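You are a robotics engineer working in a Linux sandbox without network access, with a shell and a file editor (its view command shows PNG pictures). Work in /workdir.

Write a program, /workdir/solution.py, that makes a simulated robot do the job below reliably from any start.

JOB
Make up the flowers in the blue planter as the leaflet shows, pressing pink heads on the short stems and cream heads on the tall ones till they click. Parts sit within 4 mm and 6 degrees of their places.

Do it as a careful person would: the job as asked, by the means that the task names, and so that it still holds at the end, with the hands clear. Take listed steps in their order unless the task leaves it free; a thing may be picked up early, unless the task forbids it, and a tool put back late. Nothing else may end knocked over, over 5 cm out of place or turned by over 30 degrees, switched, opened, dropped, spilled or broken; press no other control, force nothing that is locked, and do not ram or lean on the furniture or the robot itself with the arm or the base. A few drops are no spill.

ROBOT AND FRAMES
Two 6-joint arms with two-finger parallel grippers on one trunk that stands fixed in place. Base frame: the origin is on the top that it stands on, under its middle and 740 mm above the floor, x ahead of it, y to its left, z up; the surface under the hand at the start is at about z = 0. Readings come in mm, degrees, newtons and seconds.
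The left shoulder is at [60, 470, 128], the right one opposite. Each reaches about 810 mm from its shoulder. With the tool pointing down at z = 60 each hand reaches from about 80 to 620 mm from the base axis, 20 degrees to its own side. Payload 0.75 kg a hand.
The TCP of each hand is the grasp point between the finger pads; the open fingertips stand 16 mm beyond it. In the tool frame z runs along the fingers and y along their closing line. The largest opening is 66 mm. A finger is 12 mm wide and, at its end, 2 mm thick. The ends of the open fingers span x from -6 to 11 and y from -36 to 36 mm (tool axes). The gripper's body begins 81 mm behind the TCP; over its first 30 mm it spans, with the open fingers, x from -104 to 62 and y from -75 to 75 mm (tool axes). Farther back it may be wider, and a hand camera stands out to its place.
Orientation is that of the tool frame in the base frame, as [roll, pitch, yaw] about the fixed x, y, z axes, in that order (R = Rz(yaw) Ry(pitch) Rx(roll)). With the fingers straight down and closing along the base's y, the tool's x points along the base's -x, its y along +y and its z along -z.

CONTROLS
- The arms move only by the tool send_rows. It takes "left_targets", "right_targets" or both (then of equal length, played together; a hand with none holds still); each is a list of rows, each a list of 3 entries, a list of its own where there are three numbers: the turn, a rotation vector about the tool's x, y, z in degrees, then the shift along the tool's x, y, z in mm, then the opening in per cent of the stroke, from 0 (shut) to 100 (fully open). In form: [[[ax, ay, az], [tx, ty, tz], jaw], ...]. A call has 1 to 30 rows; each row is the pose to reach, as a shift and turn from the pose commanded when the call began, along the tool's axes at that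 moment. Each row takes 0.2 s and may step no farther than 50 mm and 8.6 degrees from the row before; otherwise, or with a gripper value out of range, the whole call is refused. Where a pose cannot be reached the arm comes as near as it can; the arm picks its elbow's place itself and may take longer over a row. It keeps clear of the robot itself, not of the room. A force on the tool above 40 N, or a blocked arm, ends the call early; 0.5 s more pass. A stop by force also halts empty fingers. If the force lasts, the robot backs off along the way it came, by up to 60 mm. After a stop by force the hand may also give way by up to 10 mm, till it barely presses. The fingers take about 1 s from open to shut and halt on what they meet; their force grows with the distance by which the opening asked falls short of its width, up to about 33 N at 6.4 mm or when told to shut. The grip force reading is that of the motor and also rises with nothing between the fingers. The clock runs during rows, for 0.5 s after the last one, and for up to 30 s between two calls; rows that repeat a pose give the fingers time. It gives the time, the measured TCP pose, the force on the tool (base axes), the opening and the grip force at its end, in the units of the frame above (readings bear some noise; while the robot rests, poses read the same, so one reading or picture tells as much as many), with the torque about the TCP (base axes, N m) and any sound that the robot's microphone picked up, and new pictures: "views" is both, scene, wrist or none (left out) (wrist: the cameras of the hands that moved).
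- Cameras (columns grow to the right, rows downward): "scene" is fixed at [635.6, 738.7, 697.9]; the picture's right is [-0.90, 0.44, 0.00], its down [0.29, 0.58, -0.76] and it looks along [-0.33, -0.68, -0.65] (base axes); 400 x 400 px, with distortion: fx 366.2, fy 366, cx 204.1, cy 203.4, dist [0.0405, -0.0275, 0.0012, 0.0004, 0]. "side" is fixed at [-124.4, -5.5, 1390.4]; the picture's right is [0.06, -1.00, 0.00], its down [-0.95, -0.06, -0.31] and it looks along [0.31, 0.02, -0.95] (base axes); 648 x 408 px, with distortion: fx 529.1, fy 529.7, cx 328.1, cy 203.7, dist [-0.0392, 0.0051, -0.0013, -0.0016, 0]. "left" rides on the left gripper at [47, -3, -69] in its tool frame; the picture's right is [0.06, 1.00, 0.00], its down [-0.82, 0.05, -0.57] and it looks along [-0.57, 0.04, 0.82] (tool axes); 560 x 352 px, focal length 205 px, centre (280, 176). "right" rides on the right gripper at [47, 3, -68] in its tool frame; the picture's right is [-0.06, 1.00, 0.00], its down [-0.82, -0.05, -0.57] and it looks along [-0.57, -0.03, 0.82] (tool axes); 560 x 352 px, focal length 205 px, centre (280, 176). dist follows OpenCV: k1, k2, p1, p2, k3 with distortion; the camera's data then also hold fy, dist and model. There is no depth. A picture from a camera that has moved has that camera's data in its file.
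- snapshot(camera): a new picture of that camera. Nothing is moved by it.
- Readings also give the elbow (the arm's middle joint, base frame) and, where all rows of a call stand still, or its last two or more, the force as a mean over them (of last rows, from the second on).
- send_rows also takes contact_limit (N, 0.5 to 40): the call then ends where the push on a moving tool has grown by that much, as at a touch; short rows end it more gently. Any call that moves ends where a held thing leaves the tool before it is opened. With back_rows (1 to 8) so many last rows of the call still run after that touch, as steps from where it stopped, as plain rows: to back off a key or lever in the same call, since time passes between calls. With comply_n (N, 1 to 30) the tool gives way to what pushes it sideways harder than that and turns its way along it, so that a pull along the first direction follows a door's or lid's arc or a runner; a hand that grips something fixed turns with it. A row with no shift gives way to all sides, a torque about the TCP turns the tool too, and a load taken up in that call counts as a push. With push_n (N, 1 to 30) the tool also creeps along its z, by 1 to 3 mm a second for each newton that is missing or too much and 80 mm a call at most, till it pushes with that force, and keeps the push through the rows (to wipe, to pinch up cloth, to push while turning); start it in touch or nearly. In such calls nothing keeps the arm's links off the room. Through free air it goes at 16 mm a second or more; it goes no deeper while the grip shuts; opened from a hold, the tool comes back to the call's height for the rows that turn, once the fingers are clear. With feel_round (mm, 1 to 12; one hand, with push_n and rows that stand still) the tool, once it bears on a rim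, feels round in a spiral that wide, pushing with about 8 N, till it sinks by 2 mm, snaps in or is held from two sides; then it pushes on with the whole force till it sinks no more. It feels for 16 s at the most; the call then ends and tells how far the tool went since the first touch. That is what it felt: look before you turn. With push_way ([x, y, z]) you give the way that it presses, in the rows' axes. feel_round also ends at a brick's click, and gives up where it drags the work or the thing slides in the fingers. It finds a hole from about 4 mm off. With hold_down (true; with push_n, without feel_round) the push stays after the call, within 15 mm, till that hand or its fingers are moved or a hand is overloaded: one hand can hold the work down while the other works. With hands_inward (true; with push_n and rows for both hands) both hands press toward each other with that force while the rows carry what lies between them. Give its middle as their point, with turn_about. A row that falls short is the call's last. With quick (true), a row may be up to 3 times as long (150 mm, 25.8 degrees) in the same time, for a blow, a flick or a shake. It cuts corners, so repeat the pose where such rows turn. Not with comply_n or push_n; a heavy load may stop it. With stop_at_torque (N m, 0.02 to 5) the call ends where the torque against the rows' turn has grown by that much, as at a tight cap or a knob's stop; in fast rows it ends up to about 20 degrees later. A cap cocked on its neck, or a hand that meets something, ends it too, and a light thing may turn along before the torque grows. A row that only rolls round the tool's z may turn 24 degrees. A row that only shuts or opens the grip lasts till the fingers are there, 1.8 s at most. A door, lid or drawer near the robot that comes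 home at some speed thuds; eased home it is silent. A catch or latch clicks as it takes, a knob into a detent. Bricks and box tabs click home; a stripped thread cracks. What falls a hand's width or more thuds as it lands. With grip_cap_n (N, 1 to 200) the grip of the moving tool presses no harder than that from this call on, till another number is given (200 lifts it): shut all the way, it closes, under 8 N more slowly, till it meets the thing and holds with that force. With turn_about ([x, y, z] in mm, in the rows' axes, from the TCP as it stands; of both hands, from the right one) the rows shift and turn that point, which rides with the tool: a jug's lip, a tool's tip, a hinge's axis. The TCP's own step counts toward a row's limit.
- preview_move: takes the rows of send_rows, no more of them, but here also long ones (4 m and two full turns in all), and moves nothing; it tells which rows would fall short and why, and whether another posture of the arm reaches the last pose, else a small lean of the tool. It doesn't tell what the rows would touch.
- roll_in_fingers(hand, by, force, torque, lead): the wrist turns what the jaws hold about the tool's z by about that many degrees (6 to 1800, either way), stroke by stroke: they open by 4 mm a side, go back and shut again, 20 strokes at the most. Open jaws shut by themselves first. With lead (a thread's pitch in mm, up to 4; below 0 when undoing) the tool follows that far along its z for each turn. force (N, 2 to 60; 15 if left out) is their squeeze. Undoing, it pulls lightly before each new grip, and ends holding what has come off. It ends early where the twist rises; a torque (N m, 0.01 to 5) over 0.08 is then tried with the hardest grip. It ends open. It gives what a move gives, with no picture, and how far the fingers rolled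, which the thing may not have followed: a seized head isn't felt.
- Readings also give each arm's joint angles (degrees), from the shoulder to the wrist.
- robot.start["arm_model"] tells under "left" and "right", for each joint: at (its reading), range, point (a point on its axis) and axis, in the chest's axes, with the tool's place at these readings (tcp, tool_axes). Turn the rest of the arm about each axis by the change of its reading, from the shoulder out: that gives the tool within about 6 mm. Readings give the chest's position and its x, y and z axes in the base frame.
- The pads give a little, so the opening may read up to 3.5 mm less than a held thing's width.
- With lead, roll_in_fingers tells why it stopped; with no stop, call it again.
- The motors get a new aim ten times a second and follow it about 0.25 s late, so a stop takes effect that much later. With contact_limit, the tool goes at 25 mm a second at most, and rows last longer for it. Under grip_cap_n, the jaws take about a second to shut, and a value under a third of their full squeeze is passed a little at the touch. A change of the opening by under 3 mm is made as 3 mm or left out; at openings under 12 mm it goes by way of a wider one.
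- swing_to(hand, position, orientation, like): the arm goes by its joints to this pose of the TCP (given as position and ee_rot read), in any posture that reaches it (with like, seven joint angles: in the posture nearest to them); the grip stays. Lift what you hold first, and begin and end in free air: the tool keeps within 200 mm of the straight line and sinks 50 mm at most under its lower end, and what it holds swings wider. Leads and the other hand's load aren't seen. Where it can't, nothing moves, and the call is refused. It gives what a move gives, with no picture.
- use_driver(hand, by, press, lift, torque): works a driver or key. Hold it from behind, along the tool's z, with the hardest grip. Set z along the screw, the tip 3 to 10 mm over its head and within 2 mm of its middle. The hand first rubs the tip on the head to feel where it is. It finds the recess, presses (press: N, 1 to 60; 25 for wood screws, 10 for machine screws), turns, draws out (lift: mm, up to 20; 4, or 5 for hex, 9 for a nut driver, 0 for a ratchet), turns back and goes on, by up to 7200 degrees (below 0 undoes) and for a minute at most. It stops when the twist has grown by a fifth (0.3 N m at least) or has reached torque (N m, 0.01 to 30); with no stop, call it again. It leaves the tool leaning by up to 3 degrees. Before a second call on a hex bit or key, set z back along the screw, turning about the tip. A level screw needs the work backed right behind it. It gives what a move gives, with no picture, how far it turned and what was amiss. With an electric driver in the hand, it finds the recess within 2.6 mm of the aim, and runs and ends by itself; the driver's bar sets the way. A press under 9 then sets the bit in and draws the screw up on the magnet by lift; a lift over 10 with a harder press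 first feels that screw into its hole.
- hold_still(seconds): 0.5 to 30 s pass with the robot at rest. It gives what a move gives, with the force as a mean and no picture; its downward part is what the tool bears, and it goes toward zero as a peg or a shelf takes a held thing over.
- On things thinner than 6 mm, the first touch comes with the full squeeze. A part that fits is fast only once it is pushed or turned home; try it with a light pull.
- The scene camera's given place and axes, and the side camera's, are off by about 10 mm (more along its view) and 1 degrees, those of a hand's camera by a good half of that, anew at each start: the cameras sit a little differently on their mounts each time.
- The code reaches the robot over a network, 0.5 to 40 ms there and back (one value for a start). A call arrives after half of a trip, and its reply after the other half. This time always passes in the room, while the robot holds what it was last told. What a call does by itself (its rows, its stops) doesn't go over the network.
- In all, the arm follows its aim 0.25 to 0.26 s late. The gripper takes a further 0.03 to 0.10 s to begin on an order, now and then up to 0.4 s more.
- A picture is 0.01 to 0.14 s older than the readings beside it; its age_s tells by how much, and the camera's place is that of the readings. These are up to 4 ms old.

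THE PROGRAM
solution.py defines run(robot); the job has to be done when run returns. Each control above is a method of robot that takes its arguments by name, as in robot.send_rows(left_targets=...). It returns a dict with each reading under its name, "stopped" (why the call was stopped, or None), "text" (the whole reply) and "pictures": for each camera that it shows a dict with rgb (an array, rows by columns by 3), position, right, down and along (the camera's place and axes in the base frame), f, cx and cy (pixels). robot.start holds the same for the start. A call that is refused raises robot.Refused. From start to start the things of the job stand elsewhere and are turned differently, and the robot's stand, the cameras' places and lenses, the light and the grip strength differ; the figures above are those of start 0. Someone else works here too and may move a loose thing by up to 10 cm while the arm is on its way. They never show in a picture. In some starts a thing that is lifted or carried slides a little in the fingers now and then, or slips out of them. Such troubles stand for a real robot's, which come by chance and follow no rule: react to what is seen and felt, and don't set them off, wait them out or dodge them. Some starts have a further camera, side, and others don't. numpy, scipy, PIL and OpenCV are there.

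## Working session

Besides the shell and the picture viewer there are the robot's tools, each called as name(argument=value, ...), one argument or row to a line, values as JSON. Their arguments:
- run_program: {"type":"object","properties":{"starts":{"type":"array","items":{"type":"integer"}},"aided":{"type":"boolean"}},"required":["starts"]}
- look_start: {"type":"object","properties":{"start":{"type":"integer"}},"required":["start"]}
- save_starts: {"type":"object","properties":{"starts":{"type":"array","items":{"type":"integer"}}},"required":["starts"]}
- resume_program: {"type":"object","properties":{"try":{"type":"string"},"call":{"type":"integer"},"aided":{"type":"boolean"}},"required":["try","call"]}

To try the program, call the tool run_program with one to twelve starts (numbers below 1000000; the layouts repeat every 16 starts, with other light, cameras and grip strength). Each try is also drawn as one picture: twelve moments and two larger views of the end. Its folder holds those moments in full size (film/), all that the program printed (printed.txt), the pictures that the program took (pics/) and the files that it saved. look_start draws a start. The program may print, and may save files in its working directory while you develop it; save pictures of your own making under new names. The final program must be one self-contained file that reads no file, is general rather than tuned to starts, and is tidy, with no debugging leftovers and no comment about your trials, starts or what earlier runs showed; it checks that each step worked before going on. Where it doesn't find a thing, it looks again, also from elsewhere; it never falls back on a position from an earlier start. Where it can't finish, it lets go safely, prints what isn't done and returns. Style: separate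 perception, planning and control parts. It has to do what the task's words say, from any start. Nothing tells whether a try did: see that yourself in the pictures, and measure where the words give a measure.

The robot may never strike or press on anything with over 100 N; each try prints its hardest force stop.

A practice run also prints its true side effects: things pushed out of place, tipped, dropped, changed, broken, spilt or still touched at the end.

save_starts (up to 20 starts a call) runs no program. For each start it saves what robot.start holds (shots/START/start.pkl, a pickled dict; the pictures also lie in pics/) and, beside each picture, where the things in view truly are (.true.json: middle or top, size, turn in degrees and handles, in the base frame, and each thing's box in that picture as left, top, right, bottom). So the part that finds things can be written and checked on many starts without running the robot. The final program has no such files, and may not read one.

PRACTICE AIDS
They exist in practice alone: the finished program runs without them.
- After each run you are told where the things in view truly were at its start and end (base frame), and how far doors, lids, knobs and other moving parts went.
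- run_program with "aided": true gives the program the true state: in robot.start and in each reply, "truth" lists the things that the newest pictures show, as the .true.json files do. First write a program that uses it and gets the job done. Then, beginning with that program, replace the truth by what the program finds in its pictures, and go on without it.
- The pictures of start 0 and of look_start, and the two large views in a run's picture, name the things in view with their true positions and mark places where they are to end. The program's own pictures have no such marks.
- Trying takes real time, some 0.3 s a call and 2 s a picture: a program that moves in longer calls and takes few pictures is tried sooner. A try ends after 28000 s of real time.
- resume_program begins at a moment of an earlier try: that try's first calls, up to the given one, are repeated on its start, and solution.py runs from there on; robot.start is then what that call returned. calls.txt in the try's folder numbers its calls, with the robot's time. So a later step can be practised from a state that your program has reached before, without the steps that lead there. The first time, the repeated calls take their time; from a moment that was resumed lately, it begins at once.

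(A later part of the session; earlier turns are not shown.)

```bash
cd /workdir && cat src/e_find.py src/f_room.py
```

```text
from d_fit import *
# ======================================================================================
# Perception: finding the parts
# ======================================================================================

LEAST_AGREEMENT = 0.35


def open_mask(view):
    """One where neither the fingers nor an arm are in the camera's way, else zero."""
    mask = clear_mask(view).astype(np.uint8)
    for hand, model in view.models.items():
        centres, radii = model.balls(view.joints[hand], view.openings[hand])
        first = HAND_BALLS if hand == view.hand else 0
        for pixel, depth, radius in zip(*view.project(centres[first:]), radii[first:]):
            if depth > radius and np.abs(pixel).max() < 2000:
                size = 1.1 * radius * view.focal / depth * np.sqrt(norm(view.local_rays(pixel)))
                cv2.circle(mask, pixel.astype(int), int(size + 2), 0, -1)
    return mask


class Evidence:
    """Tells for points in space by how many pictures a colour is borne out there, less those that deny it."""

    NEUTRAL, SCALE = 70, 200.0

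    def __init__(self, views):
        self.views, self.maps = views, {}
        for view in views:
            mask = open_mask(view)
            for colour in ('stalk', 'leaf', 'pink', 'cream', 'oak', 'blue'):
                amount = (self.SCALE * COLOURS[colour](*tints(view))).astype(np.uint8)
                self.maps.setdefault(colour, []).append(np.where(mask, amount, np.uint8(self.NEUTRAL)))
            view.cache.pop('tints')

    def support(self, colour, points, slack=0, shown=None):
        """slack widens the colour by so many pixels; shown(eye) tells which points a camera can see."""
        flat = np.zeros(((points.size // 1500 + 1) * 500, 3), np.float32)
        flat[:points.size // 3] = points.reshape(-1, 3)
        total = np.zeros(points.shape[:-1], np.float32)
        for view, image in zip(self.views, self.maps[colour]):
            if slack:
                image = cv2.dilate(image, np.ones((2 * slack + 1, 2 * slack + 1), np.uint8))
            x, y, depth = cv2.split(cv2.transform(flat.reshape(-1, 500, 3), inverse(view.camera)[:3]))
            scale = np.float32(view.focal) / np.maximum(depth, np.float32(1e-3))
            amount = cv2.remap(image, x * scale + np.float32(view.centre[0]), y * scale + np.float32(view.centre[1]),
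                               cv2.INTER_LINEAR, borderValue=self.NEUTRAL)
            vote = (amount - np.float32(self.NEUTRAL)) * np.minimum(scale * 2.3, 1) ** 2 * (depth > 40)
            total += vote.ravel()[:total.size].reshape(total.shape) * (1 if shown is None else shown(view.eye))
        return total / self.SCALE

    def peaks(self, colour, low, high, least):
        """Points of a 3 mm lattice with at least this support."""
        coarse = lattice(low, high, 9.0).reshape(-1, 3)
        coarse = coarse[self.support(colour, coarse, 4) > least]
        fine = (coarse[:, None] + lattice([-3] * 3, [3] * 3, 3.0).reshape(-1, 3)).reshape(-1, 3)
        return fine[self.support(colour, fine) > least]

    def explain(self, thing):
        """Makes the pixels that a known thing covers count neither for nor against anything else."""
        for k, view in enumerate(self.views):
            for piece in SHAPES[thing.kind]:
                pixels, depth = view.project(carry(thing.frame, piece.corners))
                if depth.min() > 20:
                    hull = cv2.convexHull(pixels.astype(np.float32)).round().astype(np.int32)
                    for images in self.maps.values():
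                        cv2.fillConvexPoly(images[k], hull, self.NEUTRAL)
                        cv2.polylines(images[k], [hull], True, self.NEUTRAL, 4)


def fit_thing(thing, views, reach, slack=1.0, screens=()):
    """Fits a loose thing to the views that see it best; slack scales how far it may be off."""
    def closeness(view):
        pixel, depth = view.project(thing.middle)
        return (depth > 30) * sample(clear_mask(view), pixel[None, None])[0, 0] / norm(view.eye - thing.middle)

    spread = {'planter': [4, 4, 1, 0.2, 0.2, 2], 'block': [4, 4, 2, 1, 1, 2]}.get(thing.kind, [3, 3, 3, 4, 4, 0.1])
    above = -np.inf
    if thing.kind == 'planter':
        above = thing.at(35)[2]
    elif 'stem' in thing.kind and thing.axis[2] > 0.95:
        above = thing.at(55)[2]
    best = sorted(views, key=closeness, reverse=True)[:10]
    return Fit(SHAPES[thing.kind], thing.frame, best, slack * np.array(spread),
               (0, 0, LENGTH[thing.kind] / 2), thing.frame[:3, :3], above=above, screens=screens).run(reach)


def best_fit(kind, frames, views, reach, slack):
    fit = max((fit_thing(Thing(kind, frame), views, reach, slack) for frame in frames), key=lambda f: f.agreement)
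    return Thing(kind, fit.frame).settled(), fit.agreement


def find_box(evidence, kind, low, high, foot=0.0):
    """The planter or the block, as the patch of its colour and size; None if there is none."""
    colour, size, level = ('blue', PLANTER_SIZE, 36) if kind == 'planter' else ('oak', BLOCK_SIZE, 46)
    spots = lattice([*low[:2], foot + level], [*high[:2], foot + level], 4.0)[:, :, 0]
    support = np.clip(evidence.support(colour, spots), -2, 2)
    found = []
    for angle in np.arange(0, 180, 4) * DEG:
        local = np.abs(lattice([-160, -160, 0], [160, 160, 0], 4.0)[:, :, 0] @ axis_turn(2, angle))
        outside = (local - size / 2)[..., :2].max(2)
        kernel = (outside < 0) - 0.6 * ((outside > 8) & (outside < 24))
        score = cv2.filter2D(support, -1, kernel / (outside < 0).sum(), borderType=cv2.BORDER_CONSTANT)
        found.append((score.max(), angle, spots.reshape(-1, 3)[score.argmax()] - level * UP))
    score, angle, centre = max(found, key=lambda entry: entry[0])
    if score < 0.7:
        return None
    frames = [pose(centre + shift * heading(angle), axis_turn(2, angle + flip))
              for shift in (0, -14, 14, -28, 28) for flip in (0, np.pi)[:1 + (kind == 'block')]]
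    thing, agreement = best_fit(kind, frames, evidence.views, 10, 1.5)
    return thing if agreement > 0.25 else None


def trace_line(evidence, point):
    """The green line through a point: a point on it, its direction, and its two ends from there."""
    ways = sphere_directions(700)
    way = ways[evidence.support('stalk', point + ways[:, None] * np.arange(-6, 43, 4)[:, None]).sum(1).argmax()]
    along = np.arange(-201, 202, 3.0)
    for _ in range(3):
        across = lattice([-4, -4, 0], [4, 4, 0], 2.0).reshape(-1, 3) @ turn_between(UP, way).T
        spots = point + along[:, None, None] * way + across
        support = evidence.support('stalk', spots)
        summed = np.cumsum(support.max(1) - 0.3 * support[len(along) // 2].max())
        first, last = summed[:len(along) // 2].argmin() + 1, len(along) // 2 + summed[len(along) // 2:].argmax()
        spots, weight = spots[first:last + 1].reshape(-1, 3), np.maximum(support[first:last + 1].ravel(), 1e-3) ** 2
        ends = point + along[[first, last], None] * way
        if along[last] - along[first] < 30:
            break
        middle = np.average(spots, 0, weight)
        way = np.linalg.eigh(np.cov(spots.T, aweights=weight))[1][:, 2]
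        point = middle + (point - middle) @ way * way
    return point, way, np.sort((ends - point) @ way)


def name_rod(evidence, point, way, ends):
    """What a green line is: a sprig, a stem or (None) neither."""
    if ends[1] - ends[0] < 40:
        return None, 0
    along = np.arange(-250, 251, 2.0)
    ring = 9 * heading(np.arange(6) * np.pi / 3) @ turn_between(UP, way).T
    line = point + along[:, None] * way
    stalk, leaves = evidence.support('stalk', line), np.median(evidence.support('leaf', line[:, None] + ring), 1)
    sprigs = []
    for sign in (1, -1):
        for foot in along[np.abs(along - ends[int(sign < 0)]) < 40]:
            height = sign * (along - foot)
            leafy = leaves[(height > 80) & (height < 110)].mean()
            bare = stalk[(height > 0) & (height < BARE_STALK)].mean() - 0.3 * stalk[np.abs(height + 7) < 7].mean()
            sprigs.append((leafy + bare, leafy, upright_frame(point + foot * way, sign * way)))
    _, leafy, frame = max(sprigs, key=lambda entry: entry[0])
    if leafy > 0.3:
        return best_fit('sprig', [frame], evidence.views, 3, 1)
    bottom, top = sorted(point + ends[:, None] * way, key=lambda end: end[2])
    way, length = unit(top - bottom), ends[1] - ends[0]
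    between = (LENGTH['short stem'] + LENGTH['tall stem']) / 2
    if way[2] > 0.95 and top[2] > 120:
        kind = 'short stem' if top[2] - 7 < between else 'tall stem'
        return best_fit(kind, [upright_frame(top - LENGTH[kind] * way, way)], evidence.views, 4, 1)
    if length > 100:
        kind = 'short stem' if length < between else 'tall stem'
        frames = [upright_frame((top + bottom - sign * LENGTH[kind] * way) / 2, sign * way) for sign in (1, -1)]
        return best_fit(kind, frames, evidence.views, 4, 1)
    return None, 0


def name_head(evidence, point, heights):
    """The head that has the point on its axis at one of these heights; None if there is no bowl."""
    axes = np.vstack([UP, -UP, sphere_directions(150)])
    axes, feet = np.vstack([axes] * len(heights)), np.vstack([point - height * axes for height in heights])
    possible = (feet + 25 * axes)[:, 2] > 10
    if not possible.any():
        return None, 0
    axes, feet = axes[possible], feet[possible]
    centres = feet + 25 * axes
    green = (evidence.support('stalk', feet + 37 * axes, 1, lambda eye: (unit(eye - centres) * axes).sum(1) > 0.45)
             + evidence.support('stalk', feet + 5 * axes, 0, lambda eye: (unit(eye - centres) * axes).sum(1) < 0.35))
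    rings = np.array([15 * heading(np.arange(8) * np.pi / 4) @ turn_between(UP, axis).T for axis in axes])
    pink, cream = (evidence.support(colour, centres[:, None] + rings).mean(1) for colour in ('pink', 'cream'))
    kind, bowl = ('pink head', pink) if pink.max() > 0.5 * max(cream.max(), 1) else ('cream head', cream)
    score, frames = np.where(bowl > 0, green + bowl, -np.inf), []
    while len(frames) < 4 and score.max() > 0:
        best = score.argmax()
        frames.append(upright_frame(feet[best], axes[best]))
        score[(axes @ axes[best] > 0.9) & (norm(feet - feet[best]) < 20)] = -np.inf
    return best_fit(kind, frames, evidence.views, 4, 1.5) if frames else (None, 0)


def find_small_parts(evidence, low, high, allowed):
    """Sprigs, stems and heads in a box of space, the clearest first; allowed(points) rules places out."""
    things = []
    for colour, size, heights in (('stalk', 8, (36, 7)), ('pink', 25, (25,))):
        spots = evidence.peaks(colour, low, high, 0.9)
        spots = spots[allowed(spots) & ((colour == 'stalk') | (spots[:, 2] < 90))]
        for _ in range(40):
            support = evidence.support(colour, spots)
            spots, support = spots[support > 0.9], support[support > 0.9]
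            if not len(spots):
                break
            spot, thing, agreement = spots[support.argmax()], None, 0
            if colour == 'stalk':
                thing, agreement = name_rod(evidence, *trace_line(evidence, spot))
            if agreement < LEAST_AGREEMENT and spot[2] < 110:
                near = norm(spots - spot) < size
                thing, agreement = name_head(evidence, np.average(spots[near], 0, support[near] ** 4), heights)
            if agreement >= LEAST_AGREEMENT and not any(thing.same_as(other) for other in things):
                things.append(thing)
                evidence.explain(thing)
            spots = spots[norm(spots - spot) > 1.7 * size]
    return things


def fit_held(held, hand, views, reach, screens=(), loose=1.0):
    """Fits a part in a hand's tool frame; the fingers leave it free only to slide and to swivel between them."""
    spread = np.array([3, 1, 3, 3, 6, 2]) * loose
    grip = carry(inverse(held.frame), [PAD_MIDDLE, 0, 4]) * UP
    return Fit(SHAPES[held.kind], held.frame, views, spread, grip, screens=screens,
               carrier=lambda view: view.models[hand].tool(view.joints[hand])).run(reach)


def find_held(held, hand, views, screens):
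    """Like fit_held, but also tries whether the part has swivelled or slid further."""
    best = fit_held(held, hand, views, 6, screens)
    for angle, slide in itertools.product((0, -7, 7, -16, 16, -28, 28, -42, 42), (0, -10)):
        if best.agreement > 0.6:
            break
        swivel = pose([PAD_MIDDLE, 0, 4], axis_turn(1, angle * DEG)) @ pose([-PAD_MIDDLE, 0, -4])
        other = fit_held(Thing(held.kind, swivel @ held.frame @ pose(slide * UP)), hand, views, 9, screens, 1.5)
        best = other if other.agreement > best.agreement + 0.05 else best
    return best


def fit_base(base, seat, views, reach, screens):
    """Fits the part that another is to go into or onto, minding most what is near the seat."""
    if 'stem' in base.kind:
        return Fit(SHAPES[base.kind], base.frame, views, [3, 3, 3, 1, 1, 0.1], seat,
                   above=carry(base.frame, seat)[2] - 40, screens=screens).run(reach)
    return Fit(SHAPES[base.kind], base.frame, views, [3, 3, 3, 0.4, 0.4, 1], seat, screens=screens,
               above=base.at(LENGTH[base.kind] - 9)[2]).run(reach)


class Gauge:
    """Where a held part's foot has to go, in its arm's own terms.

    Each picture shows both the foot and its seat, so that the errors of the camera's place cancel out;
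    what the pictures tell across their lines of sight is put together.
    """

    def __init__(self, held, hand, base, seat):
        self.held, self.hand, self.base, self.seat = held, hand, base, seat
        self.foot, self.goal, self.doubt = held.at(0), carry(base.frame, seat), 9 * np.eye(3)
        self.base_frame, self.last, self.surprise = base.frame, None, 0.0

    def add(self, view, screens):
        """Takes in a picture of the other hand's camera; false if it doesn't show both parts where expected."""
        tool = view.models[self.hand].tool(view.joints[self.hand])
        part = Fit(SHAPES[self.held.kind], self.held.frame, [view], [3, 3, 3, 2, 2, 1], (0, 0, 20),
                   carrier=lambda _: tool, screens=screens + self.base.solids()).run(4)
        base = fit_base(Thing(self.base.kind, self.base_frame), self.seat, [view], 6,
                        screens + Thing(self.held.kind, tool @ part.frame).solids())
        log('gauge', round(part.agreement, 2), round(part.count), round(base.agreement, 2), round(base.count))  # dev
        show('gauge', (view, tool @ part.frame, part), (view, base.frame, base))  # dev
        if min(part.agreement, base.agreement) < 0.25:
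            return False
        foot = carry(tool, self.foot)
        if self.last is not None:
            self.doubt += (0.1 + 0.015 * norm(foot - self.last)) ** 2 * np.eye(3)
        seen = foot - (carry(tool @ part.frame, [0, 0, 0]) - carry(base.frame, self.seat))
        noise = tool[:3, :3] @ part.doubt_at(np.zeros(3)) @ tool[:3, :3].T + base.doubt_at(self.seat) + 0.02 * np.eye(3)
        across = upright_frame(foot, foot - view.eye)[:3, :2].T
        gain = self.doubt @ across.T @ np.linalg.inv(across @ (self.doubt + noise) @ across.T)
        change = gain @ across @ (seen - self.goal)
        self.goal, self.doubt = self.goal + change, self.doubt - gain @ across @ self.doubt
        self.held.frame = pose(self.foot, part.frame[:3, :3])
        self.base_frame = shifted(base.frame, self.goal - carry(base.frame, self.seat))
        self.last, self.surprise = foot, norm(change)
        log('   goal', self.goal, 'change', change, 'sd', np.sqrt(np.diag(self.doubt)), 'tilt', (tool @ self.held.frame)[:2, 2] / DEG)  # dev
        return True
from e_find import *
# ======================================================================================
# Perception: what else is in the room
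# ======================================================================================

WORK_LOW, WORK_HIGH = np.array([-60.0, -600, 0]), np.array([800.0, 830, 200])
CELL = 5.0
PLAN = lattice([-300, -950, 0], [950, 950, 0], CELL)[:, :, 0]
CLUTTER_HEIGHT, SAFE_HEIGHT = 35.0, 270.0


class Footprint:
    """All that lies over some cells of the plan, up to a height."""

    def __init__(self, cells, height):
        self.apart = CELL * (ndimage.distance_transform_edt(~cells) - ndimage.distance_transform_edt(cells) + cells - 0.5)
        self.low, self.high = np.full(3, -np.inf), np.array([np.inf, np.inf, height])

    def distance(self, points):
        cell = np.clip((points[:, :2] - PLAN[0, 0, :2]) / CELL + 0.5, 0, np.array(self.apart.shape) - 1).astype(int)
        out = np.c_[self.apart[cell[:, 0], cell[:, 1]], points[:, 2] - self.high[2]]
        return norm(np.maximum(out, 0)) + np.minimum(out.max(-1), 0)


def cells_round(points, margin):
    """The cells of the plan within a margin of the points' convex hull."""
    mask = np.ones(PLAN.shape[:2], np.uint8)
    corners = np.round((points[:, :2] - PLAN[0, 0, :2]) / CELL).astype(np.int32)
    cv2.fillConvexPoly(mask, cv2.convexHull(np.ascontiguousarray(corners[:, ::-1])), 0)
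    return cv2.distanceTransform(mask, cv2.DIST_L2, 5) * CELL <= margin


def bare_table(views):
    """The cells of the plan that look like the table in most pictures."""
    seen = []
    for view in views:
        pixels = view.project(PLAN)[0]
        tint = sample(cv2.GaussianBlur(np.dstack(tints(view)), (0, 0), 1), pixels) / np.float32([0.2, 0.045, 0.09])
        seen.append(np.where(sample(open_mask(view), pixels)[..., None] > 0, tint, np.inf).astype(np.float16))
        view.cache.pop('tints')
    seen = np.sort(seen, 0)
    count = np.isfinite(seen).sum(0, keepdims=True)
    usual = np.nan_to_num(np.take_along_axis(seen, count // 2 * (count > 1), 0)[0].astype(float), posinf=99)
    x, y = (PLAN[..., 0] - 300) / 500, PLAN[..., 1] / 850
    terms = np.stack([x ** i * y ** j for i in range(4) for j in range(4 - i)], -1)
    core = np.hypot(x, y) < 0.6
    bare = core & (norm(usual) < 1.3)
    for _ in range(6):
        shading = terms @ np.linalg.lstsq(terms[bare], usual[bare], rcond=None)[0]
        labels = ndimage.label(ndimage.binary_opening(norm(usual - shading) < 1, np.ones((3, 3))))[0]
        bare = np.isin(labels, labels[core & (labels > 0)])
    return bare


def feature_cloud(views):
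    """Points in space for all features that two pictures agree on."""
    points = []
    for a, b in itertools.combinations(views, 2):
        pairs = match(a, b)
        rays = np.stack([a.rays(features(a)[0][pairs[:, 0]]), b.rays(features(b)[0][pairs[:, 1]])], 1)
        eyes = np.broadcast_to([a.eye, b.eye], rays.shape)
        met = meet(eyes, rays)
        sharp = (rays[:, 0] * rays[:, 1]).sum(1) < np.cos(8 * DEG)
        points.append(met[sharp & (norm(unit(met[:, None] - eyes) - rays).max(1) < 0.003)])
    return np.vstack(points)


def largest_cluster(points, gap):
    near = cKDTree(points).query_pairs(gap, output_type='ndarray')
    labels = connected_components(coo_matrix((np.ones(len(near)), near.T), (len(points),) * 2))[1]
    return labels == np.bincount(labels).argmax()


def find_sheets(cloud):
    """Solids for the printed sheets that stand on the table, each folded like a tent."""
    points = np.unique(np.round(cloud[(cloud[:, 2] > 60) & (cloud[:, 2] < 400)] / 5), axis=0) * 5
    chance, sheets = np.random.default_rng(0), []
    while len(points) > 40:
        first = chance.integers(len(points), size=400)
        near = cKDTree(points).query(points[first], 40)[1]
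        a, b, c = points[first], points[near[:, 25]], points[near[:, 39]]
        normals = unit(np.cross(b - a, c - a))
        on_plane = (np.abs(normals @ points.T - (normals * a).sum(1)[:, None]) < 6) & (norm(normals) > 0.5)[:, None]
        members = np.flatnonzero(on_plane[on_plane.sum(1).argmax()])
        for _ in range(3):
            members = members[largest_cluster(points[members], 50)]
            middle = points[members].mean(0)
            normal = np.linalg.svd(points[members] - middle, full_matrices=False)[2][-1]
            face, members = points[members], np.flatnonzero(np.abs((points - middle) @ normal) < 6)
        if len(face) < 40:
            break
        level = unit(np.cross(UP, normal))
        axes = np.c_[level, np.cross(normal, level), normal]
        local = (face - middle) @ axes
        low, high = local.min(0) * [1, 1, 0.5] - [20, 100, 0], local.max(0) * [1, 1, 0.5] + [20, 20, 0]
        front = pose(middle + axes @ (low + high) / 2, axes)
        ridge = pose(middle + high[1] * axes[:, 1] + (low + high)[0] / 2 * level)
        back = ridge @ pose(rotation=axis_turn(2, np.pi)) @ inverse(ridge) @ front
        sheets += [Solid(frame, (high - low) / 2) for frame in (front, back)]
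        points = points[clearance(sheets, points, 30) > 25]
    return sheets


class Room:
    """The parts, and everything else that the arms have to keep clear of."""

    TRUNK = [Solid(pose([0, 0, 700]), [0, 0, 700], 35), Solid(pose([0, 0, 50]), [0, 0, 50], 48)] + [
        Solid(pose(shoulder(hand) * [1, 1, 0]), [78, 78, 8], 14) for hand in SIDE]

    def __init__(self, views):
        self.things, self.in_hand, self.clutter, self.unknown = [], [], None, None
        self.sheets = find_sheets(feature_cloud(views))
        self.covered = ndimage.binary_opening(~bare_table(views), np.ones((7, 7)))

    def may_hold_part(self, points):
        return (clearance(self.sheets, points, 20) > 12) & (norm(points[:, :2]) > 50)

    def mark_out(self):
        """Tells the parts from the clutter, and the work area round them from the unknown beyond it."""
        racked = [thing for thing in self.things if 'stem' in thing.kind and thing.axis[2] > 0.9]
        for thing in self.things:
            if thing not in racked:
                self.covered &= ~cells_round(thing.corners, 15)
        self.covered = ndimage.binary_opening(self.covered, np.ones((6, 6)))
        if racked:
            self.covered |= cells_round(np.array([thing.at(0) for thing in racked]), 28)
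        corners = np.vstack([thing.corners for thing in self.things] + [[shoulder(hand) for hand in SIDE]])
        known = cells_round(corners, 190) & (PLAN[..., 0] < max(corners[:, 0].max() + 35, 620)) | (PLAN[..., 0] < 300)
        self.clutter, self.unknown = Footprint(self.covered, CLUTTER_HEIGHT), Footprint(~known, SAFE_HEIGHT)

    def solids(self, skip=()):
        """Everything but the table and the clutter."""
        return (self.TRUNK + self.sheets + [self.unknown]
                + [solid for thing in self.things if thing not in skip for solid in thing.solids()])

    def of_kind(self, kind):
        return [thing for thing in self.things if thing.kind == kind]

    def arrangement(self):
        """The planter and all that has been fitted into it."""
        return [thing for thing in self.things if thing.fitted or thing.kind == 'planter']

    def move_arrangement(self, thing, frame):
        """Moves the whole arrangement so that one of its parts gets this frame."""
        change = frame @ inverse(thing.frame)
        for member in self.arrangement():
            member.frame = change @ member.frame

    def take_in(self, views, low, high):
        """Finds anew the loose parts whose middles lie in a box of space."""
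        def inside(thing):
            return np.all((thing.middle[:2] > low[:2]) & (thing.middle[:2] < high[:2]))

        evidence = Evidence(views)
        seated = any(block.fitted for block in self.of_kind('block'))
        for kind in ('block',) if seated else ('planter', 'block'):
            known = self.of_kind(kind)
            if kind in self.in_hand or known and not inside(known[0]):
                continue
            found = find_box(evidence, kind, low - 150, high + 150, PLANTER_FLOOR * seated)
            if found and known and known[0] in self.arrangement():
                self.move_arrangement(known[0], laid_level(found.frame, known[0].frame))
            elif found or kind == 'block' and not seated:
                self.things = [thing for thing in self.things if thing not in known] + [found] * bool(found)
        self.things = [thing for thing in self.things if thing.fitted or thing.kind in ('planter', 'block') or not inside(thing)]
        for thing in self.things:
            if thing.kind not in ('planter', 'block'):
                evidence.explain(thing)
        for found in find_small_parts(evidence, low, high, self.may_hold_part):
            if not any(found.same_as(thing) for thing in self.things):
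                self.things.append(found)


def laid_level(frame, like):
    """The frame, level and at the height of another, and turned half round if that is more like it."""
    angle = bearing(like[:3, 0]) + wrap(bearing(frame[:3, 0]) - bearing(like[:3, 0]), np.pi)
    return pose([*frame[:2, 3], like[2, 3]], axis_turn(2, angle))
```

```bash
cd /workdir && cat src/g_plan.py src/h_arm.py
```

```text
from f_room import *
# ======================================================================================
# Planning
# ======================================================================================

PARK = np.array([15, -30, 100, 0, 90, 0]) * DEG
GOOD_COST, WORST_COST = 9.0, 40.0
# Finger openings on the way to a part (usual, and where room is tight), and the range that is read round it.
OPENING = {'block': (66, 66), 'sprig': (32, 22), 'stem': (30, 20), 'head': (64, 52)}
HELD_WIDTH = {'block': (53, 62), 'sprig': (2, 9), 'stem': (2, 9), 'head': (35, 46)}
# The stations of a motion, as (back along the fingers, up) from the pose in which the part is gripped.
PICK_WAY = ((70, 0), (30, 0), (0, 0), (0, 25), (0, 60))
PLACE_WAY = ((0, 70), (0, 35), (0, 0), (20, 0), (50, 0))
HANDOVER_WAY = ((60, 0), (0, 0))


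def mirrored(hand, q):
    """A posture of the left arm, as the same posture of either arm."""
    return q * (SIDE[hand] ** np.array([1, 0, 0, 1, 0, 1]))


def squeeze(gap, least, wanted):
    """A cost that is nothing at the wanted gap, 2 at the least one, and rises steeply below that."""
    share = np.maximum(wanted - gap, 0) / (wanted - least)
    return 2 * share ** 2 + 60 * np.maximum(share - 1, 0)


def posture_cost(q):
    """Postures near a joint's end, with a straight wrist or with a long reach are hard to steer."""
    to_limit = np.minimum(q - JOINT_LOW, JOINT_HIGH - q).min(-1)
    reach = np.sin(q[..., 1] + 0.2) + np.sin(q[..., 1] + q[..., 2])
    return squeeze(to_limit, 2 * DEG, 14 * DEG) + squeeze(np.abs(q[..., 4]), 10 * DEG, 30 * DEG) + (reach / 1.8) ** 4


def travel_cost(a, b):
    return norm((a - b) * [1, 1, 1, 0.6, 0.6, 0.4])


class Grip:
    """A way to hold a part: the tool's pose in the part's frame, and what speaks against holding and fitting so."""

    def __init__(self, kind, tool, hold_cost=0.0):
        tilt = np.arccos(np.clip(-tool[2, 2], -1, 1)) / DEG
        self.tool, self.hold_cost = tool, hold_cost
        self.fit_cost = {'block': (tilt / 25) ** 2, 'head': (tilt / 40) ** 3}.get(family(kind), (tilt / 85) ** 2)


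def fouls_part(kind, tool):
    """Whether a hand that grips a part would touch it with its palm, or a sprig's leaves with its fingers."""
    solids = Thing(kind, inverse(tool)).solids()
    fingers = finger_balls(STEM_RADIUS * 2)
    return ((clearance(solids, PALM[:, :3], 70) - PALM[:, 3]).min() < 12
            or kind == 'sprig' and (clearance(solids[1:], fingers[:, :3], 30) - fingers[:, 3]).min() < 0)


@functools.cache
def grips_for(kind, fine=False):
    """Grips by their height on the part, the fingers' angle to it, and how far beyond the TCP it lies."""
    heights, tilts, depths = {'block': ([44], (0, 30), [12]), 'head': ([BOWL_HEIGHT], (0, 180), [4, 10]),
                              'sprig': ([52, 44, 36, 28, 20, 12] if fine else [52, 20], (25, 165), [4, 10]),
                              'stem': ([LENGTH[kind] - 22, 62], (20, 160), [4, 12])}[family(kind)]
    grips = []
    for height, tilt, depth, roll in itertools.product(heights, range(tilts[0], tilts[1] + 1, 10 if fine else 15),
                                                       depths, (0, np.pi)):
        axes = tool_axes(0, tilt * DEG, roll)
        grips.append(Grip(kind, pose(height * UP - axes @ [PAD_MIDDLE, 0, depth], axes), 1.5 * (depth > depths[0])))
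    return [grip for grip in grips if not fouls_part(kind, grip.tool)]


def spins_for(kind, step=15):
    """The turns about its own axis that leave a part as it was."""
    return pose(rotation=axis_turn(2, np.arange(0, 360, 180 if kind == 'block' else step) * DEG))


def stations(tools, way):
    back, up = np.transpose(way)
    return pose(tools[..., None, :3, 3] - back[:, None] * tools[..., None, :3, 2] + up[:, None] * UP,
                tools[..., None, :3, :3])


class Motion:
    """An arm's postures at the stations of a way, with the grip that they are for."""

    def __init__(self, hand, grip, opening, postures, cost):
        self.hand, self.grip, self.opening, self.postures, self.cost = hand, grip, opening, postures, cost


def cheapest(options):
    return min(options, key=lambda option: option.cost, default=None)


class Space:
    """The room as one arm has to mind it."""

    def __init__(self, model, room, solids):
        self.model, self.room, self.solids = model, room, solids
        self.own_base = [Solid(pose(shoulder(model.hand) * [1, 1, 0] + 70 * UP), [0, 0, 70], 96)]

    def gaps(self, q, opening, load=NO_LOAD):
        """The centres of the arm's balls, and their gaps to what is solid and to the clutter."""
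        centres, radii = self.model.balls(q, opening, load)
        hard, soft = np.minimum(centres[..., 2], 90), clearance([self.room.clutter], centres, 90)
        for part, horizon, more in ((np.s_[:FINGER_BALLS], 50, self.own_base), (np.s_[ARM_BALLS:], 60, []),
                                    (np.s_[FINGER_BALLS:HAND_BALLS], 85, self.own_base),
                                    (np.s_[HAND_BALLS:ARM_BALLS], 90, [])):
            hard[..., part] = np.minimum(hard[..., part], clearance(self.solids + more, centres[..., part, :], horizon))
        upper_arm = centres[..., ARM_BALLS - len(UPPER_ARM):ARM_BALLS:2, :]
        to_own_arm = norm(centres[..., FINGER_BALLS:HAND_BALLS, None, :] - upper_arm[..., None, :, :]).min(-1) - 60
        hard[..., FINGER_BALLS:HAND_BALLS] = np.minimum(hard[..., FINGER_BALLS:HAND_BALLS], to_own_arm)
        return centres, hard - radii, soft - radii

    def costs(self, tools, opening, now=None, keep_off=0.0, haste=0.4):
        """Postures and costs for runs of tool poses (..., station, 4, 4), each with the better bend of the wrist."""
        q = np.stack([self.model.joints(tools, flip) for flip in (False, True)], -3)
        cost = posture_cost(q).max(-1) + 99 * (np.abs(np.diff(q, axis=-2)).max((-1, -2), initial=0) > 40 * DEG)
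        if now is not None:
            cost += travel_cost(q[..., 0, :], now) * haste
        q = np.where((np.nan_to_num(cost[..., :1], nan=np.inf) > cost[..., 1:] + 0.3)[..., None], q[..., 1, :, :], q[..., 0, :, :])
        cost = np.where(np.isnan(q).any((-1, -2)), np.inf, np.fmin(cost[..., 0], cost[..., 1] + 0.3))
        fingertips = carry(tools, [[PAD_MIDDLE, y * opening / 2, 14] for y in (-1, 1)])
        palm_ends = carry(tools, [[0, -60, -90], [0, 60, -90], [-92, 3, -120], [50, 0, -84]])
        cost[(fingertips[..., 2].min((-1, -2)) < -3) | (palm_ends[..., 2].min((-1, -2)) < 8)] = np.inf
        open_runs = np.argwhere(cost < WORST_COST)
        for batch in np.array_split(open_runs, len(open_runs) // 200 + 1):
            at = tuple(batch.T)
            _, hard, soft = self.gaps(q[at], opening)
            hard, soft = hard.min(-2) - keep_off, soft.min(-2) - keep_off
            cost[at] += (squeeze(hard[:, :FINGER_BALLS].min(1), 0.5, 9)
                         + np.minimum(squeeze(soft[:, :FINGER_BALLS].min(1), -6, 6), 4 + 9 * keep_off)
                         + squeeze(np.minimum(hard, soft)[:, FINGER_BALLS:].min(1), 4, 32))
        return q, cost

    def motions(self, frames, grips, way, opening, now=None, haste=0.4):
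        """For each grip, the best motion with the part in one of the frames."""
        tools = frames @ np.array([grip.tool for grip in grips])[:, None]
        q, cost = self.costs(stations(tools, way), opening, now, 0.0, haste)
        return [Motion(self.model.hand, grips[g], opening, q[g, k], cost[g, k]) for g, k in enumerate(cost.argmin(1))]

    def waypoints(self, start, goal, chance):
        """Postures that may help to get from start to goal: raised ones, the parked one, and blends."""
        points = [start, goal]
        for q in (start, goal):
            lifted = stations(self.model.tool(q), [(0, 35), (0, 80), (0, 150), (40, 20), (60, 80)])
            points += [near for near in self.model.joints(lifted, q[4] < 0) if np.abs(near - q).max() < 1.2]
            points += [q + angle * DEG * np.array([0, -1, 0.4, 0, 0.6 * np.cos(q[3]), 0]) for angle in (10, 22, 40)]
            points += [np.r_[q[0], PARK[1:3], q[3:]], np.r_[q[0], PARK[1:5], q[5]]]
        points = np.array(points)
        a, b = points[chance.integers(len(points), size=(2, 90))]
        blends = a + chance.random((90, 1)) * (b - a) + chance.normal(size=(90, 6)) * np.linspace(0, 0.4, 90)[:, None]
        points = np.vstack([points, blends])
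        return points[np.all((points > JOINT_LOW) & (points < JOINT_HIGH), 1) | (np.arange(len(points)) < 2)]

    def route(self, start, goal, opening, load=NO_LOAD, upright=None):
        """The corners of a free way; upright is a direction in the tool frame that has to keep pointing up."""
        ends = self.gaps(np.array([start, goal]), opening, load)

        def free(q, margin):
            centres, hard, soft = self.gaps(q, opening, load)
            gain = margin / 120 * norm(centres[:, None] - ends[0]) - 1.5
            good = np.all([(gap >= np.minimum(margin, (at_ends + gain).min(1))).all(1)
                           for gap, at_ends in ((hard, ends[1]), (soft, ends[2]))], 0)
            return good if upright is None else good & ((self.model.tool(q)[:, :3, :3] @ upright)[:, 2] > 0.93)

        for seed, margin in enumerate((30, 30, 18, 8)):
            points = self.waypoints(start, goal, np.random.default_rng(seed))
            points = points[free(points, margin) | (np.arange(len(points)) < 2)]
            lengths, checked = travel_cost(points[:, None], points) + 0.2, set()
            while len(checked) < 150:
                far, onward = dijkstra(lengths, indices=1, return_predecessors=True)
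                if np.isinf(far[0]):
                    break
                way = [0]
                while way[-1] != 1:
                    way.append(onward[way[-1]])
                legs = [leg for leg in zip(way, way[1:]) if leg not in checked]
                if not legs:
                    return list(points[way[1:]])
                for a, b in legs:
                    checked.add((a, b))
                    count = 3 + int(travel_cost(points[a], points[b]) / (1.7 * DEG))
                    if not free(np.linspace(points[a], points[b], count), margin).all():
                        lengths[a, b] = lengths[b, a] = 0
                        break
        return None


class Goal:
    """Where a part is to be let go: frames that are all as good; fitted tells that it goes into or onto another."""

    def __init__(self, frames, fitted):
        self.frames, self.fitted = frames, fitted


class Transfer:
    """How a part gets from where it is to a goal: a pick, perhaps a handover (give, take), and a placing."""

    def __init__(self, goal, pick, place, handover=None):
        self.goal, self.pick, self.place, self.handover = goal, pick, place, handover
        self.cost = pick.cost + place.cost + (sum(motion.cost for motion in handover) / 2 + 4 if handover else 0)


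def hand_gap_cost(kind, first, seconds):
    """How near two hands come that hold a part with these tool poses."""
    balls = np.vstack([finger_balls(OPENING[family(kind)][0]), finger_balls(HELD_WIDTH[family(kind)][0])] + [PALM])
    fingers, costs = 2 * FINGER_BALLS, []
    for second in seconds:
        gaps = cdist(carry(first, balls[:, :3]), carry(second, balls[:, :3])) - balls[:, 3] - balls[:, 3:]
        costs.append(squeeze(gaps[:fingers, :fingers].min(), 3, 12) + squeeze(gaps[fingers:, fingers:].min(), 15, 55)
                     + squeeze(min(gaps[fingers:, :fingers].min(), gaps[:fingers, fingers:].min()), 8, 30))
    return np.array(costs)


class Planner:
    """Chooses hands, grips and postures."""

    def __init__(self, models, room):
        self.models, self.room = models, room

    def space(self, hand, skip=(), other_arm=None):
        """other_arm gives the other arm's solids; left out, that arm is parked."""
        if other_arm is None:
            other_arm = self.models[OTHER[hand]].solids(mirrored(OTHER[hand], PARK), 40)
        return Space(self.models[hand], self.room, self.room.solids(skip) + other_arm)

    def picks(self, hand, thing, grips, fine=False, now=None, haste=0.4):
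        frame = thing.frame if thing.kind == 'block' else upright_frame(thing.at(0), thing.axis)
        motions = self.space(hand, [thing]).motions(frame @ spins_for(thing.kind, 15 if now is None and not fine else 7.5 if now is None else 2), grips, PICK_WAY,
                                                    OPENING[family(thing.kind)][fine], now, haste)
        for motion in motions:
            motion.cost += motion.grip.hold_cost + fine
        return motions

    def all_picks(self, thing):
        """Both hands' ways to pick a thing up; they are sought more finely where none is good."""
        picks = []
        for fine in (False, True):
            if not any(pick.cost < GOOD_COST / 2 for pick in picks):
                picks += [pick for hand in SIDE for pick in self.picks(hand, thing, grips_for(thing.kind, fine), fine)]
        return [pick for pick in picks if pick.cost < WORST_COST]

    def places(self, hand, thing, goal, grips, now=None):
        motions = self.space(hand, [thing]).motions(goal.frames, grips, PLACE_WAY, OPENING[family(thing.kind)][1], now)
        for motion in motions:
            motion.cost += motion.grip.fit_cost * goal.fitted
        return motions

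    def handover(self, thing, goal, picks, places):
        """The best transfer by one of these picks, a handover in the air, and one of these placings."""
        kind, skip, spins, pairs = thing.kind, [thing], spins_for(thing.kind, 30), []
        for pick, place in itertools.product(picks, places):
            costs = hand_gap_cost(kind, pick.grip.tool, spins @ place.grip.tool) + place.grip.hold_cost
            pairs += [(pick.cost + place.cost + costs[k], costs[k], pick, place, spins[k]) for k in costs.argsort()[:2]]
        chance = np.random.default_rng(0)
        frames = pose(chance.uniform([200, -260, 150], [430, 260, 340], (700, 3)), Rotation.random(700, chance).as_matrix())
        frames = frames @ pose(-LENGTH[kind] / 2 * UP)
        load = Thing(kind, np.eye(4)).balls()
        load_cost = squeeze(clearance(self.room.solids(skip), carry(frames, load[:, :3]), 70).min(1), 40, 70)
        opening, best = OPENING[family(kind)][0], None
        for total, gap_cost, pick, place, spin in sorted(pairs, key=lambda pair: pair[0])[:6]:
            if total > (best.cost - 4 if best else WORST_COST):
                break
            (q_give, give_cost), (q_take, take_cost) = (
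                self.space(motion.hand, skip, []).costs(stations(frames @ tool, HANDOVER_WAY), opening, None, 15)
                for motion, tool in ((pick, pick.grip.tool), (place, spin @ place.grip.tool)))
            cost = give_cost + take_cost + load_cost + frames[:, 2, 3] / 300
            for k in cost.argsort()[:20]:
                giver = self.models[pick.hand].solids(q_give[k, -1], opening)
                centres, radii = self.models[place.hand].balls(q_take[k, -1], opening)
                if cost[k] < WORST_COST and min((clearance(giver, centres, 99) - radii)[HAND_BALLS:].min(),
                                                (clearance(giver[2:], centres, 99) - radii).min()) > 40:
                    both = (Motion(pick.hand, pick.grip, opening, q_give[k], cost[k]),
                            Motion(place.hand, place.grip, opening, q_take[k], 2 * gap_cost))
                    best = cheapest([Transfer(goal, pick, place, both)] + [best] * (best is not None))
                    break
        return best

    def transfer(self, thing, goal, picks):
        """The best way to bring a thing to a goal by one of the picks; None if there is none."""
        picks = sorted(picks, key=lambda pick: pick.cost)
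        options = []
        for hand in SIDE:
            own = [pick for pick in picks if pick.hand == hand]
            if own:
                places = self.places(hand, thing, goal, [pick.grip for pick in own])
                options += [Transfer(goal, pick, place) for pick, place in zip(own, places)]
        if thing.kind != 'block' and not any(option.cost < picks[0].cost + 6 for option in options):
            for hand in sorted({OTHER[pick.hand] for pick in picks}):
                places = self.places(hand, thing, goal, grips_for(thing.kind))
                options.append(self.handover(thing, goal, [pick for pick in picks if pick.hand != hand][:24],
                                             sorted(places, key=lambda place: place.cost + place.grip.hold_cost)[:8]))
        return cheapest(option for option in options if option and option.cost < WORST_COST)

    def spare_places(self, thing, near):
        """Goals on bare table, clear of everything else, the roomiest near a point first."""
        spots = lattice([140, -420, 0], [520, 420, 0], 30.0).reshape(-1, 3)
        if family(thing.kind) == 'head':
            lies = [pose()]
        elif thing.kind == 'block':
            lies = pose(rotation=axis_turn(2, np.arange(0, 180, 30) * DEG))
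        else:
            lift = 24 if thing.kind == 'sprig' else 6
            lies = [upright_frame(lift * UP - way * LENGTH[thing.kind] / 2, way) for way in heading(np.arange(8) * 45 * DEG)]
        frames = (pose(spots)[:, None] @ np.array(lies)).reshape(-1, 4, 4)
        balls = Thing(thing.kind, np.eye(4)).balls()
        solids = self.room.solids([thing]) + [self.room.clutter]
        gaps = (clearance(solids, carry(frames, balls[:, :3]), 90) - balls[:, 3]).min(1)
        cost = squeeze(gaps, 12, 60) + norm(frames[:, :2, 3] - near[:2]) / 250
        while cost.min() < 5:
            frame = frames[cost.argmin()]
            yield Goal(frame @ spins_for(thing.kind), False)
            cost += 1.5 * np.exp(-(norm(frames[:, :3, 3] - frame[:3, 3]) / 100) ** 2) + 9 * (frames == frame).all((1, 2))

    def relay(self, thing, goal, picks):
        """A transfer to a spare place from which the thing can go on to the goal, if one is given."""
        best, was = None, thing.frame
        for spare in itertools.islice(self.spare_places(thing, np.array([300.0, 0])), 5):
            first = self.transfer(thing, spare, picks)
            thing.frame = spare.frames[0]
            second = first and goal and self.transfer(thing, goal, self.all_picks(thing))
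            thing.frame = was
            if first and (second or not goal):
                first.cost += (second.cost if second else 0) + 5
                best = cheapest([first] + [best] * (best is not None))
                if best.cost < cheapest(picks).cost + 12:
                    break
        return best

    def best_transfer(self, thing, goal, picks):
        """Straight to the goal where that goes well, else by way of a spare place."""
        best = self.transfer(thing, goal, picks) if goal and picks else None
        if picks and (best is None or best.cost > cheapest(picks).cost + 12):
            best = cheapest(option for option in (best, self.relay(thing, goal, picks)) if option)
        return best

    def viewpoint(self, hand, points, screens, other_arm, now, ranges, slopes, earlier=()):
        """A posture from which the camera sees the points, from another side than the earlier eyes did."""
        target = points.mean(0)
        far, slope, side, roll, off = (grid.ravel() for grid in np.meshgrid(
            ranges, np.array(slopes) * DEG, np.arange(0, 360, 15) * DEG, np.arange(0, 360, 60) * DEG, [13 * DEG, 28 * DEG]))
        looks = tool_axes(side, np.pi / 2 - slope, roll)
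        eyes, axes = target - far[:, None] * looks[..., 2], looks @ axis_turn(1, off)
        model = self.models[hand]
        tools = pose(eyes - axes @ model.mount[:3, 3], axes)
        cost = 2.5 * far / ranges[0] + np.abs(slope - slopes[0] * DEG) / (20 * DEG)
        for eye in earlier:
            cost += 2 / (0.05 + norm(np.cross(unit((eye - target) * [1, 1, 0.5]), unit((eyes - target) * [1, 1, 0.5]))) ** 2)
        spots, which = np.unique(eyes.round(1), axis=0, return_inverse=True)
        x, y, z = np.moveaxis((points - eyes[:, None]) @ axes, -1, 0)
        down, aside = np.arctan2(-x, z) / DEG, np.abs(y) / np.hypot(x, z)
        past_fingers = (down > 0) & (down < 60) & (aside < np.where(down < 23, 0.9, 0.25))
        cost += 12 * (1 - (in_sight(spots[:, None], points, screens, 2.5)[which] & past_fingers).mean(1))
        q, more = self.space(hand, (), other_arm).costs(tools[:, None], FULL_OPENING, now, 22)
        cost += np.where(more < GOOD_COST, more, np.inf)
        return [Motion(hand, None, FULL_OPENING, q[k], cost[k]) for k in cost.argsort()[:40:4] if np.isfinite(cost[k])]
from g_plan import *
# ======================================================================================
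# Control: one arm
# ======================================================================================

ROW_SHIFT, ROW_TURN, ROWS_PER_CALL = 47.0, 8.3 * DEG, 30
JOINT_STIFFNESS = np.array([145, 250, 400, 55, 113, 30]) * 1000.0


class Setback(Exception):
    """A step has not worked; where tells round which point things should be looked at again."""

    def __init__(self, text, where=None):
        super().__init__(text)
        self.where = where


def dead_band(hand, q):
    """The middle and the half width of the lead that each joint's aim needs before the joint moves."""
    _, _, wrist, tool = arm_frames(hand, q)
    reach = (0.6 * wrist[:3, 3] + 0.4 * tool[:3, 3] - shoulder(hand)) @ heading(q[0])
    return (np.array([0, -0.1 - 0.003 * reach, -0.2, 0, -0.05, 0]) * DEG,
            np.array([0.1, 0.1 + 0.0019 * abs(reach), 0.35, 0.2, 0.25, 0.2]) * DEG)


def row_cost(a, b):
    far, angle = pose_gap(a, b)
    return max(far / ROW_SHIFT, angle / ROW_TURN)


class Arm:
    """Moves an arm along paths given in joint readings, leading its soft joints by what they lag."""

    def __init__(self, link, hand):
        self.link, self.model, self.hand = link, link.models[hand], hand
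        self.jaw = 100 * min(self.opening / FULL_OPENING, 1.0)
        self.aim, self.trust_lead = None, False
        self.held = None

    @property
    def q(self):
        return read_joints(self.link.reply, self.hand)

    @property
    def tool(self):
        return self.model.tool(self.q)

    @property
    def opening(self):
        return self.link.reply[self.hand + '_width']

    @property
    def force(self):
        return np.array(self.link.reply[self.hand + '_force'])

    @property
    def load(self):
        return self.held.balls() if self.held else NO_LOAD

    def solids(self):
        return self.model.solids(self.q, self.opening, self.load)

    def take_up_aim(self):
        """Commands the pose at which the arm rests, so that the command is known again."""
        self.aim, self.trust_lead = self.q + dead_band(self.hand, self.q)[0], False
        target = forward(self.hand, self.aim)
        self.link.call('swing_to', hand=self.hand, position=target[:3, 3].tolist(),
                       orientation=Rotation.from_matrix(target[:3, :3]).as_euler('xyz', True).tolist())

    def aims_for(self, path):
        last = self.q
        middle, half = dead_band(self.hand, last)
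        lead = self.aim - last - middle
        side = np.clip(lead / half, -1, 1)
        extra, aims = (lead - side * half) * self.trust_lead, []
        for q in path:
            side = np.clip(side + (q - last) / (0.05 * DEG), -1, 1)
            extra = extra * np.exp(-np.abs(q - last).max() / (60 * DEG))
            middle, half = dead_band(self.hand, q)
            aims.append(q + middle + side * half + extra)
            last = q
        return aims

    def send(self, aims, **options):
        """Sends joint aims as rows; false if the robot cut them short."""
        steps = []
        for before, after in zip([self.aim] + aims, aims):
            count = max(1, int(np.ceil(row_cost(forward(self.hand, before), forward(self.hand, after)))))
            steps += list(np.linspace(before, after, count + 1)[1:])
        for first in range(0, len(steps), ROWS_PER_CALL):
            part = np.array(steps[first:first + ROWS_PER_CALL])
            rows = [[(turn_vector(row[:3, :3]) / DEG).tolist(), row[:3, 3].tolist(), self.jaw]
                    for row in inverse(forward(self.hand, self.aim)) @ forward(self.hand, part)]
            reply = self.link.call('send_rows', **{self.hand + '_targets': rows}, **options)
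            self.aim = part[-1]
            if reply['stopped'] or any('out of reach' in key for key in reply):
                self.aim = None
                return False
        return True

    def follow(self, path, **options):
        """One row for each of the path's postures."""
        if self.aim is None:
            self.take_up_aim()
        done = self.send(self.aims_for(path), **options)
        self.trust_lead = True
        return done

    def travel(self, corners, pace=0.85):
        """Goes through the postures on straight joint lines, easing in and out of each."""
        path = []
        for a, b in zip([self.q] + list(corners), corners):
            fine = np.linspace(a, b, 25)
            tools = forward(self.hand, fine)
            reached = np.cumsum([0] + [max(row_cost(*pair), np.abs(b - a).max() / (240 * DEG), 1e-6)
                                       for pair in zip(tools, tools[1:])])
            count = int(np.ceil(reached[-1] / pace)) + 2
            speed = np.minimum(1, 0.35 * np.minimum(np.arange(1, count + 1), np.arange(count, 0, -1)))
            at = np.cumsum(speed) / speed.sum() * reached[-1]
            path += list(np.stack([np.interp(at, reached, joint) for joint in fine.T], 1))
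        return self.follow(path)

    def go_straight(self, target, step=12.0, **options):
        """Moves the tool on a straight line by step mm a row; false if that can't be done."""
        path = self.model.joints(pose_line(self.tool, target, step), self.q[4] < 0)
        if not np.all(np.abs(np.diff(np.vstack([self.q, path]), axis=0)) < 30 * DEG):
            return False
        return self.follow(path, **options)

    def nudge(self, shift):
        """Shifts the aim a little."""
        if self.aim is None:
            self.take_up_aim()
        return self.send([joints_for(self.hand, shifted(forward(self.hand, self.aim), shift), self.aim[4] < 0)])

    def creep(self, point, goal, way, step=3.0, resistance=8.0):
        """Brings a point of the tool frame to a goal along a way, by steps that also take out the sideways error.

        False if it is held up, that is, if the force against it grows by more than the resistance.
        """
        free = self.force @ way
        for _ in range(30):
            miss = goal - carry(self.tool, point)
            ahead = miss @ way
            log('      creep', miss, self.force)  # dev
            if ahead < 0.5:
                return True
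            if free - self.force @ way > resistance or not self.nudge(0.6 * (miss - ahead * way) + min(ahead + 0.3, step) * way):
                break
        return False

    def lean(self, force):
        """Adds to the joints' aims what it takes for the tool to press by so much more without giving way."""
        q = self.q
        slope = (forward(self.hand, q + 1e-5 * np.eye(6))[:, :3, 3] - forward(self.hand, q)[:3, 3]) / 1e-5
        return self.send([self.aim + slope @ force / JOINT_STIFFNESS] * 2)

    def grip(self, opening):
        """Sets the fingers to an opening in mm; 0 shuts them with full force."""
        if self.aim is None:
            self.take_up_aim()
        self.jaw = float(np.clip(100 * opening / FULL_OPENING, 0, 100))
        self.send([self.aim] * 3)

    def push_down(self, force, rows=3, **options):
        """Lets the tool creep downward until it presses with the force."""
        if self.aim is None:
            self.take_up_aim()
        way = forward(self.hand, self.aim)[:3, :3].T @ -UP
        self.send([self.aim] * rows, push_n=force, push_way=way.tolist(), **options)
        self.aim = None

    def look(self):
        return View(self.link.models, self.hand, self.link.picture(self.hand))


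class Link:
    """The robot, with its latest readings and a count of the clicks that it has heard."""

    def __init__(self, robot):
        self.robot, self.reply, self.clicks = robot, robot.start, 0
        self.models = {hand: ArmModel(hand, robot.start) for hand in SIDE}

    def call(self, name, **arguments):
        try:
            self.reply = getattr(self.robot, name)(**arguments)
        except self.robot.Refused as refusal:
            raise Setback(f'the robot refused a move: {refusal}') from None
        self.clicks += any(word in str(self.reply.get('heard')) for word in ('snap', 'click'))
        return self.reply

    def picture(self, camera):
        self.reply = {**self.reply, **self.robot.snapshot(camera=camera)}
        return self.reply
```

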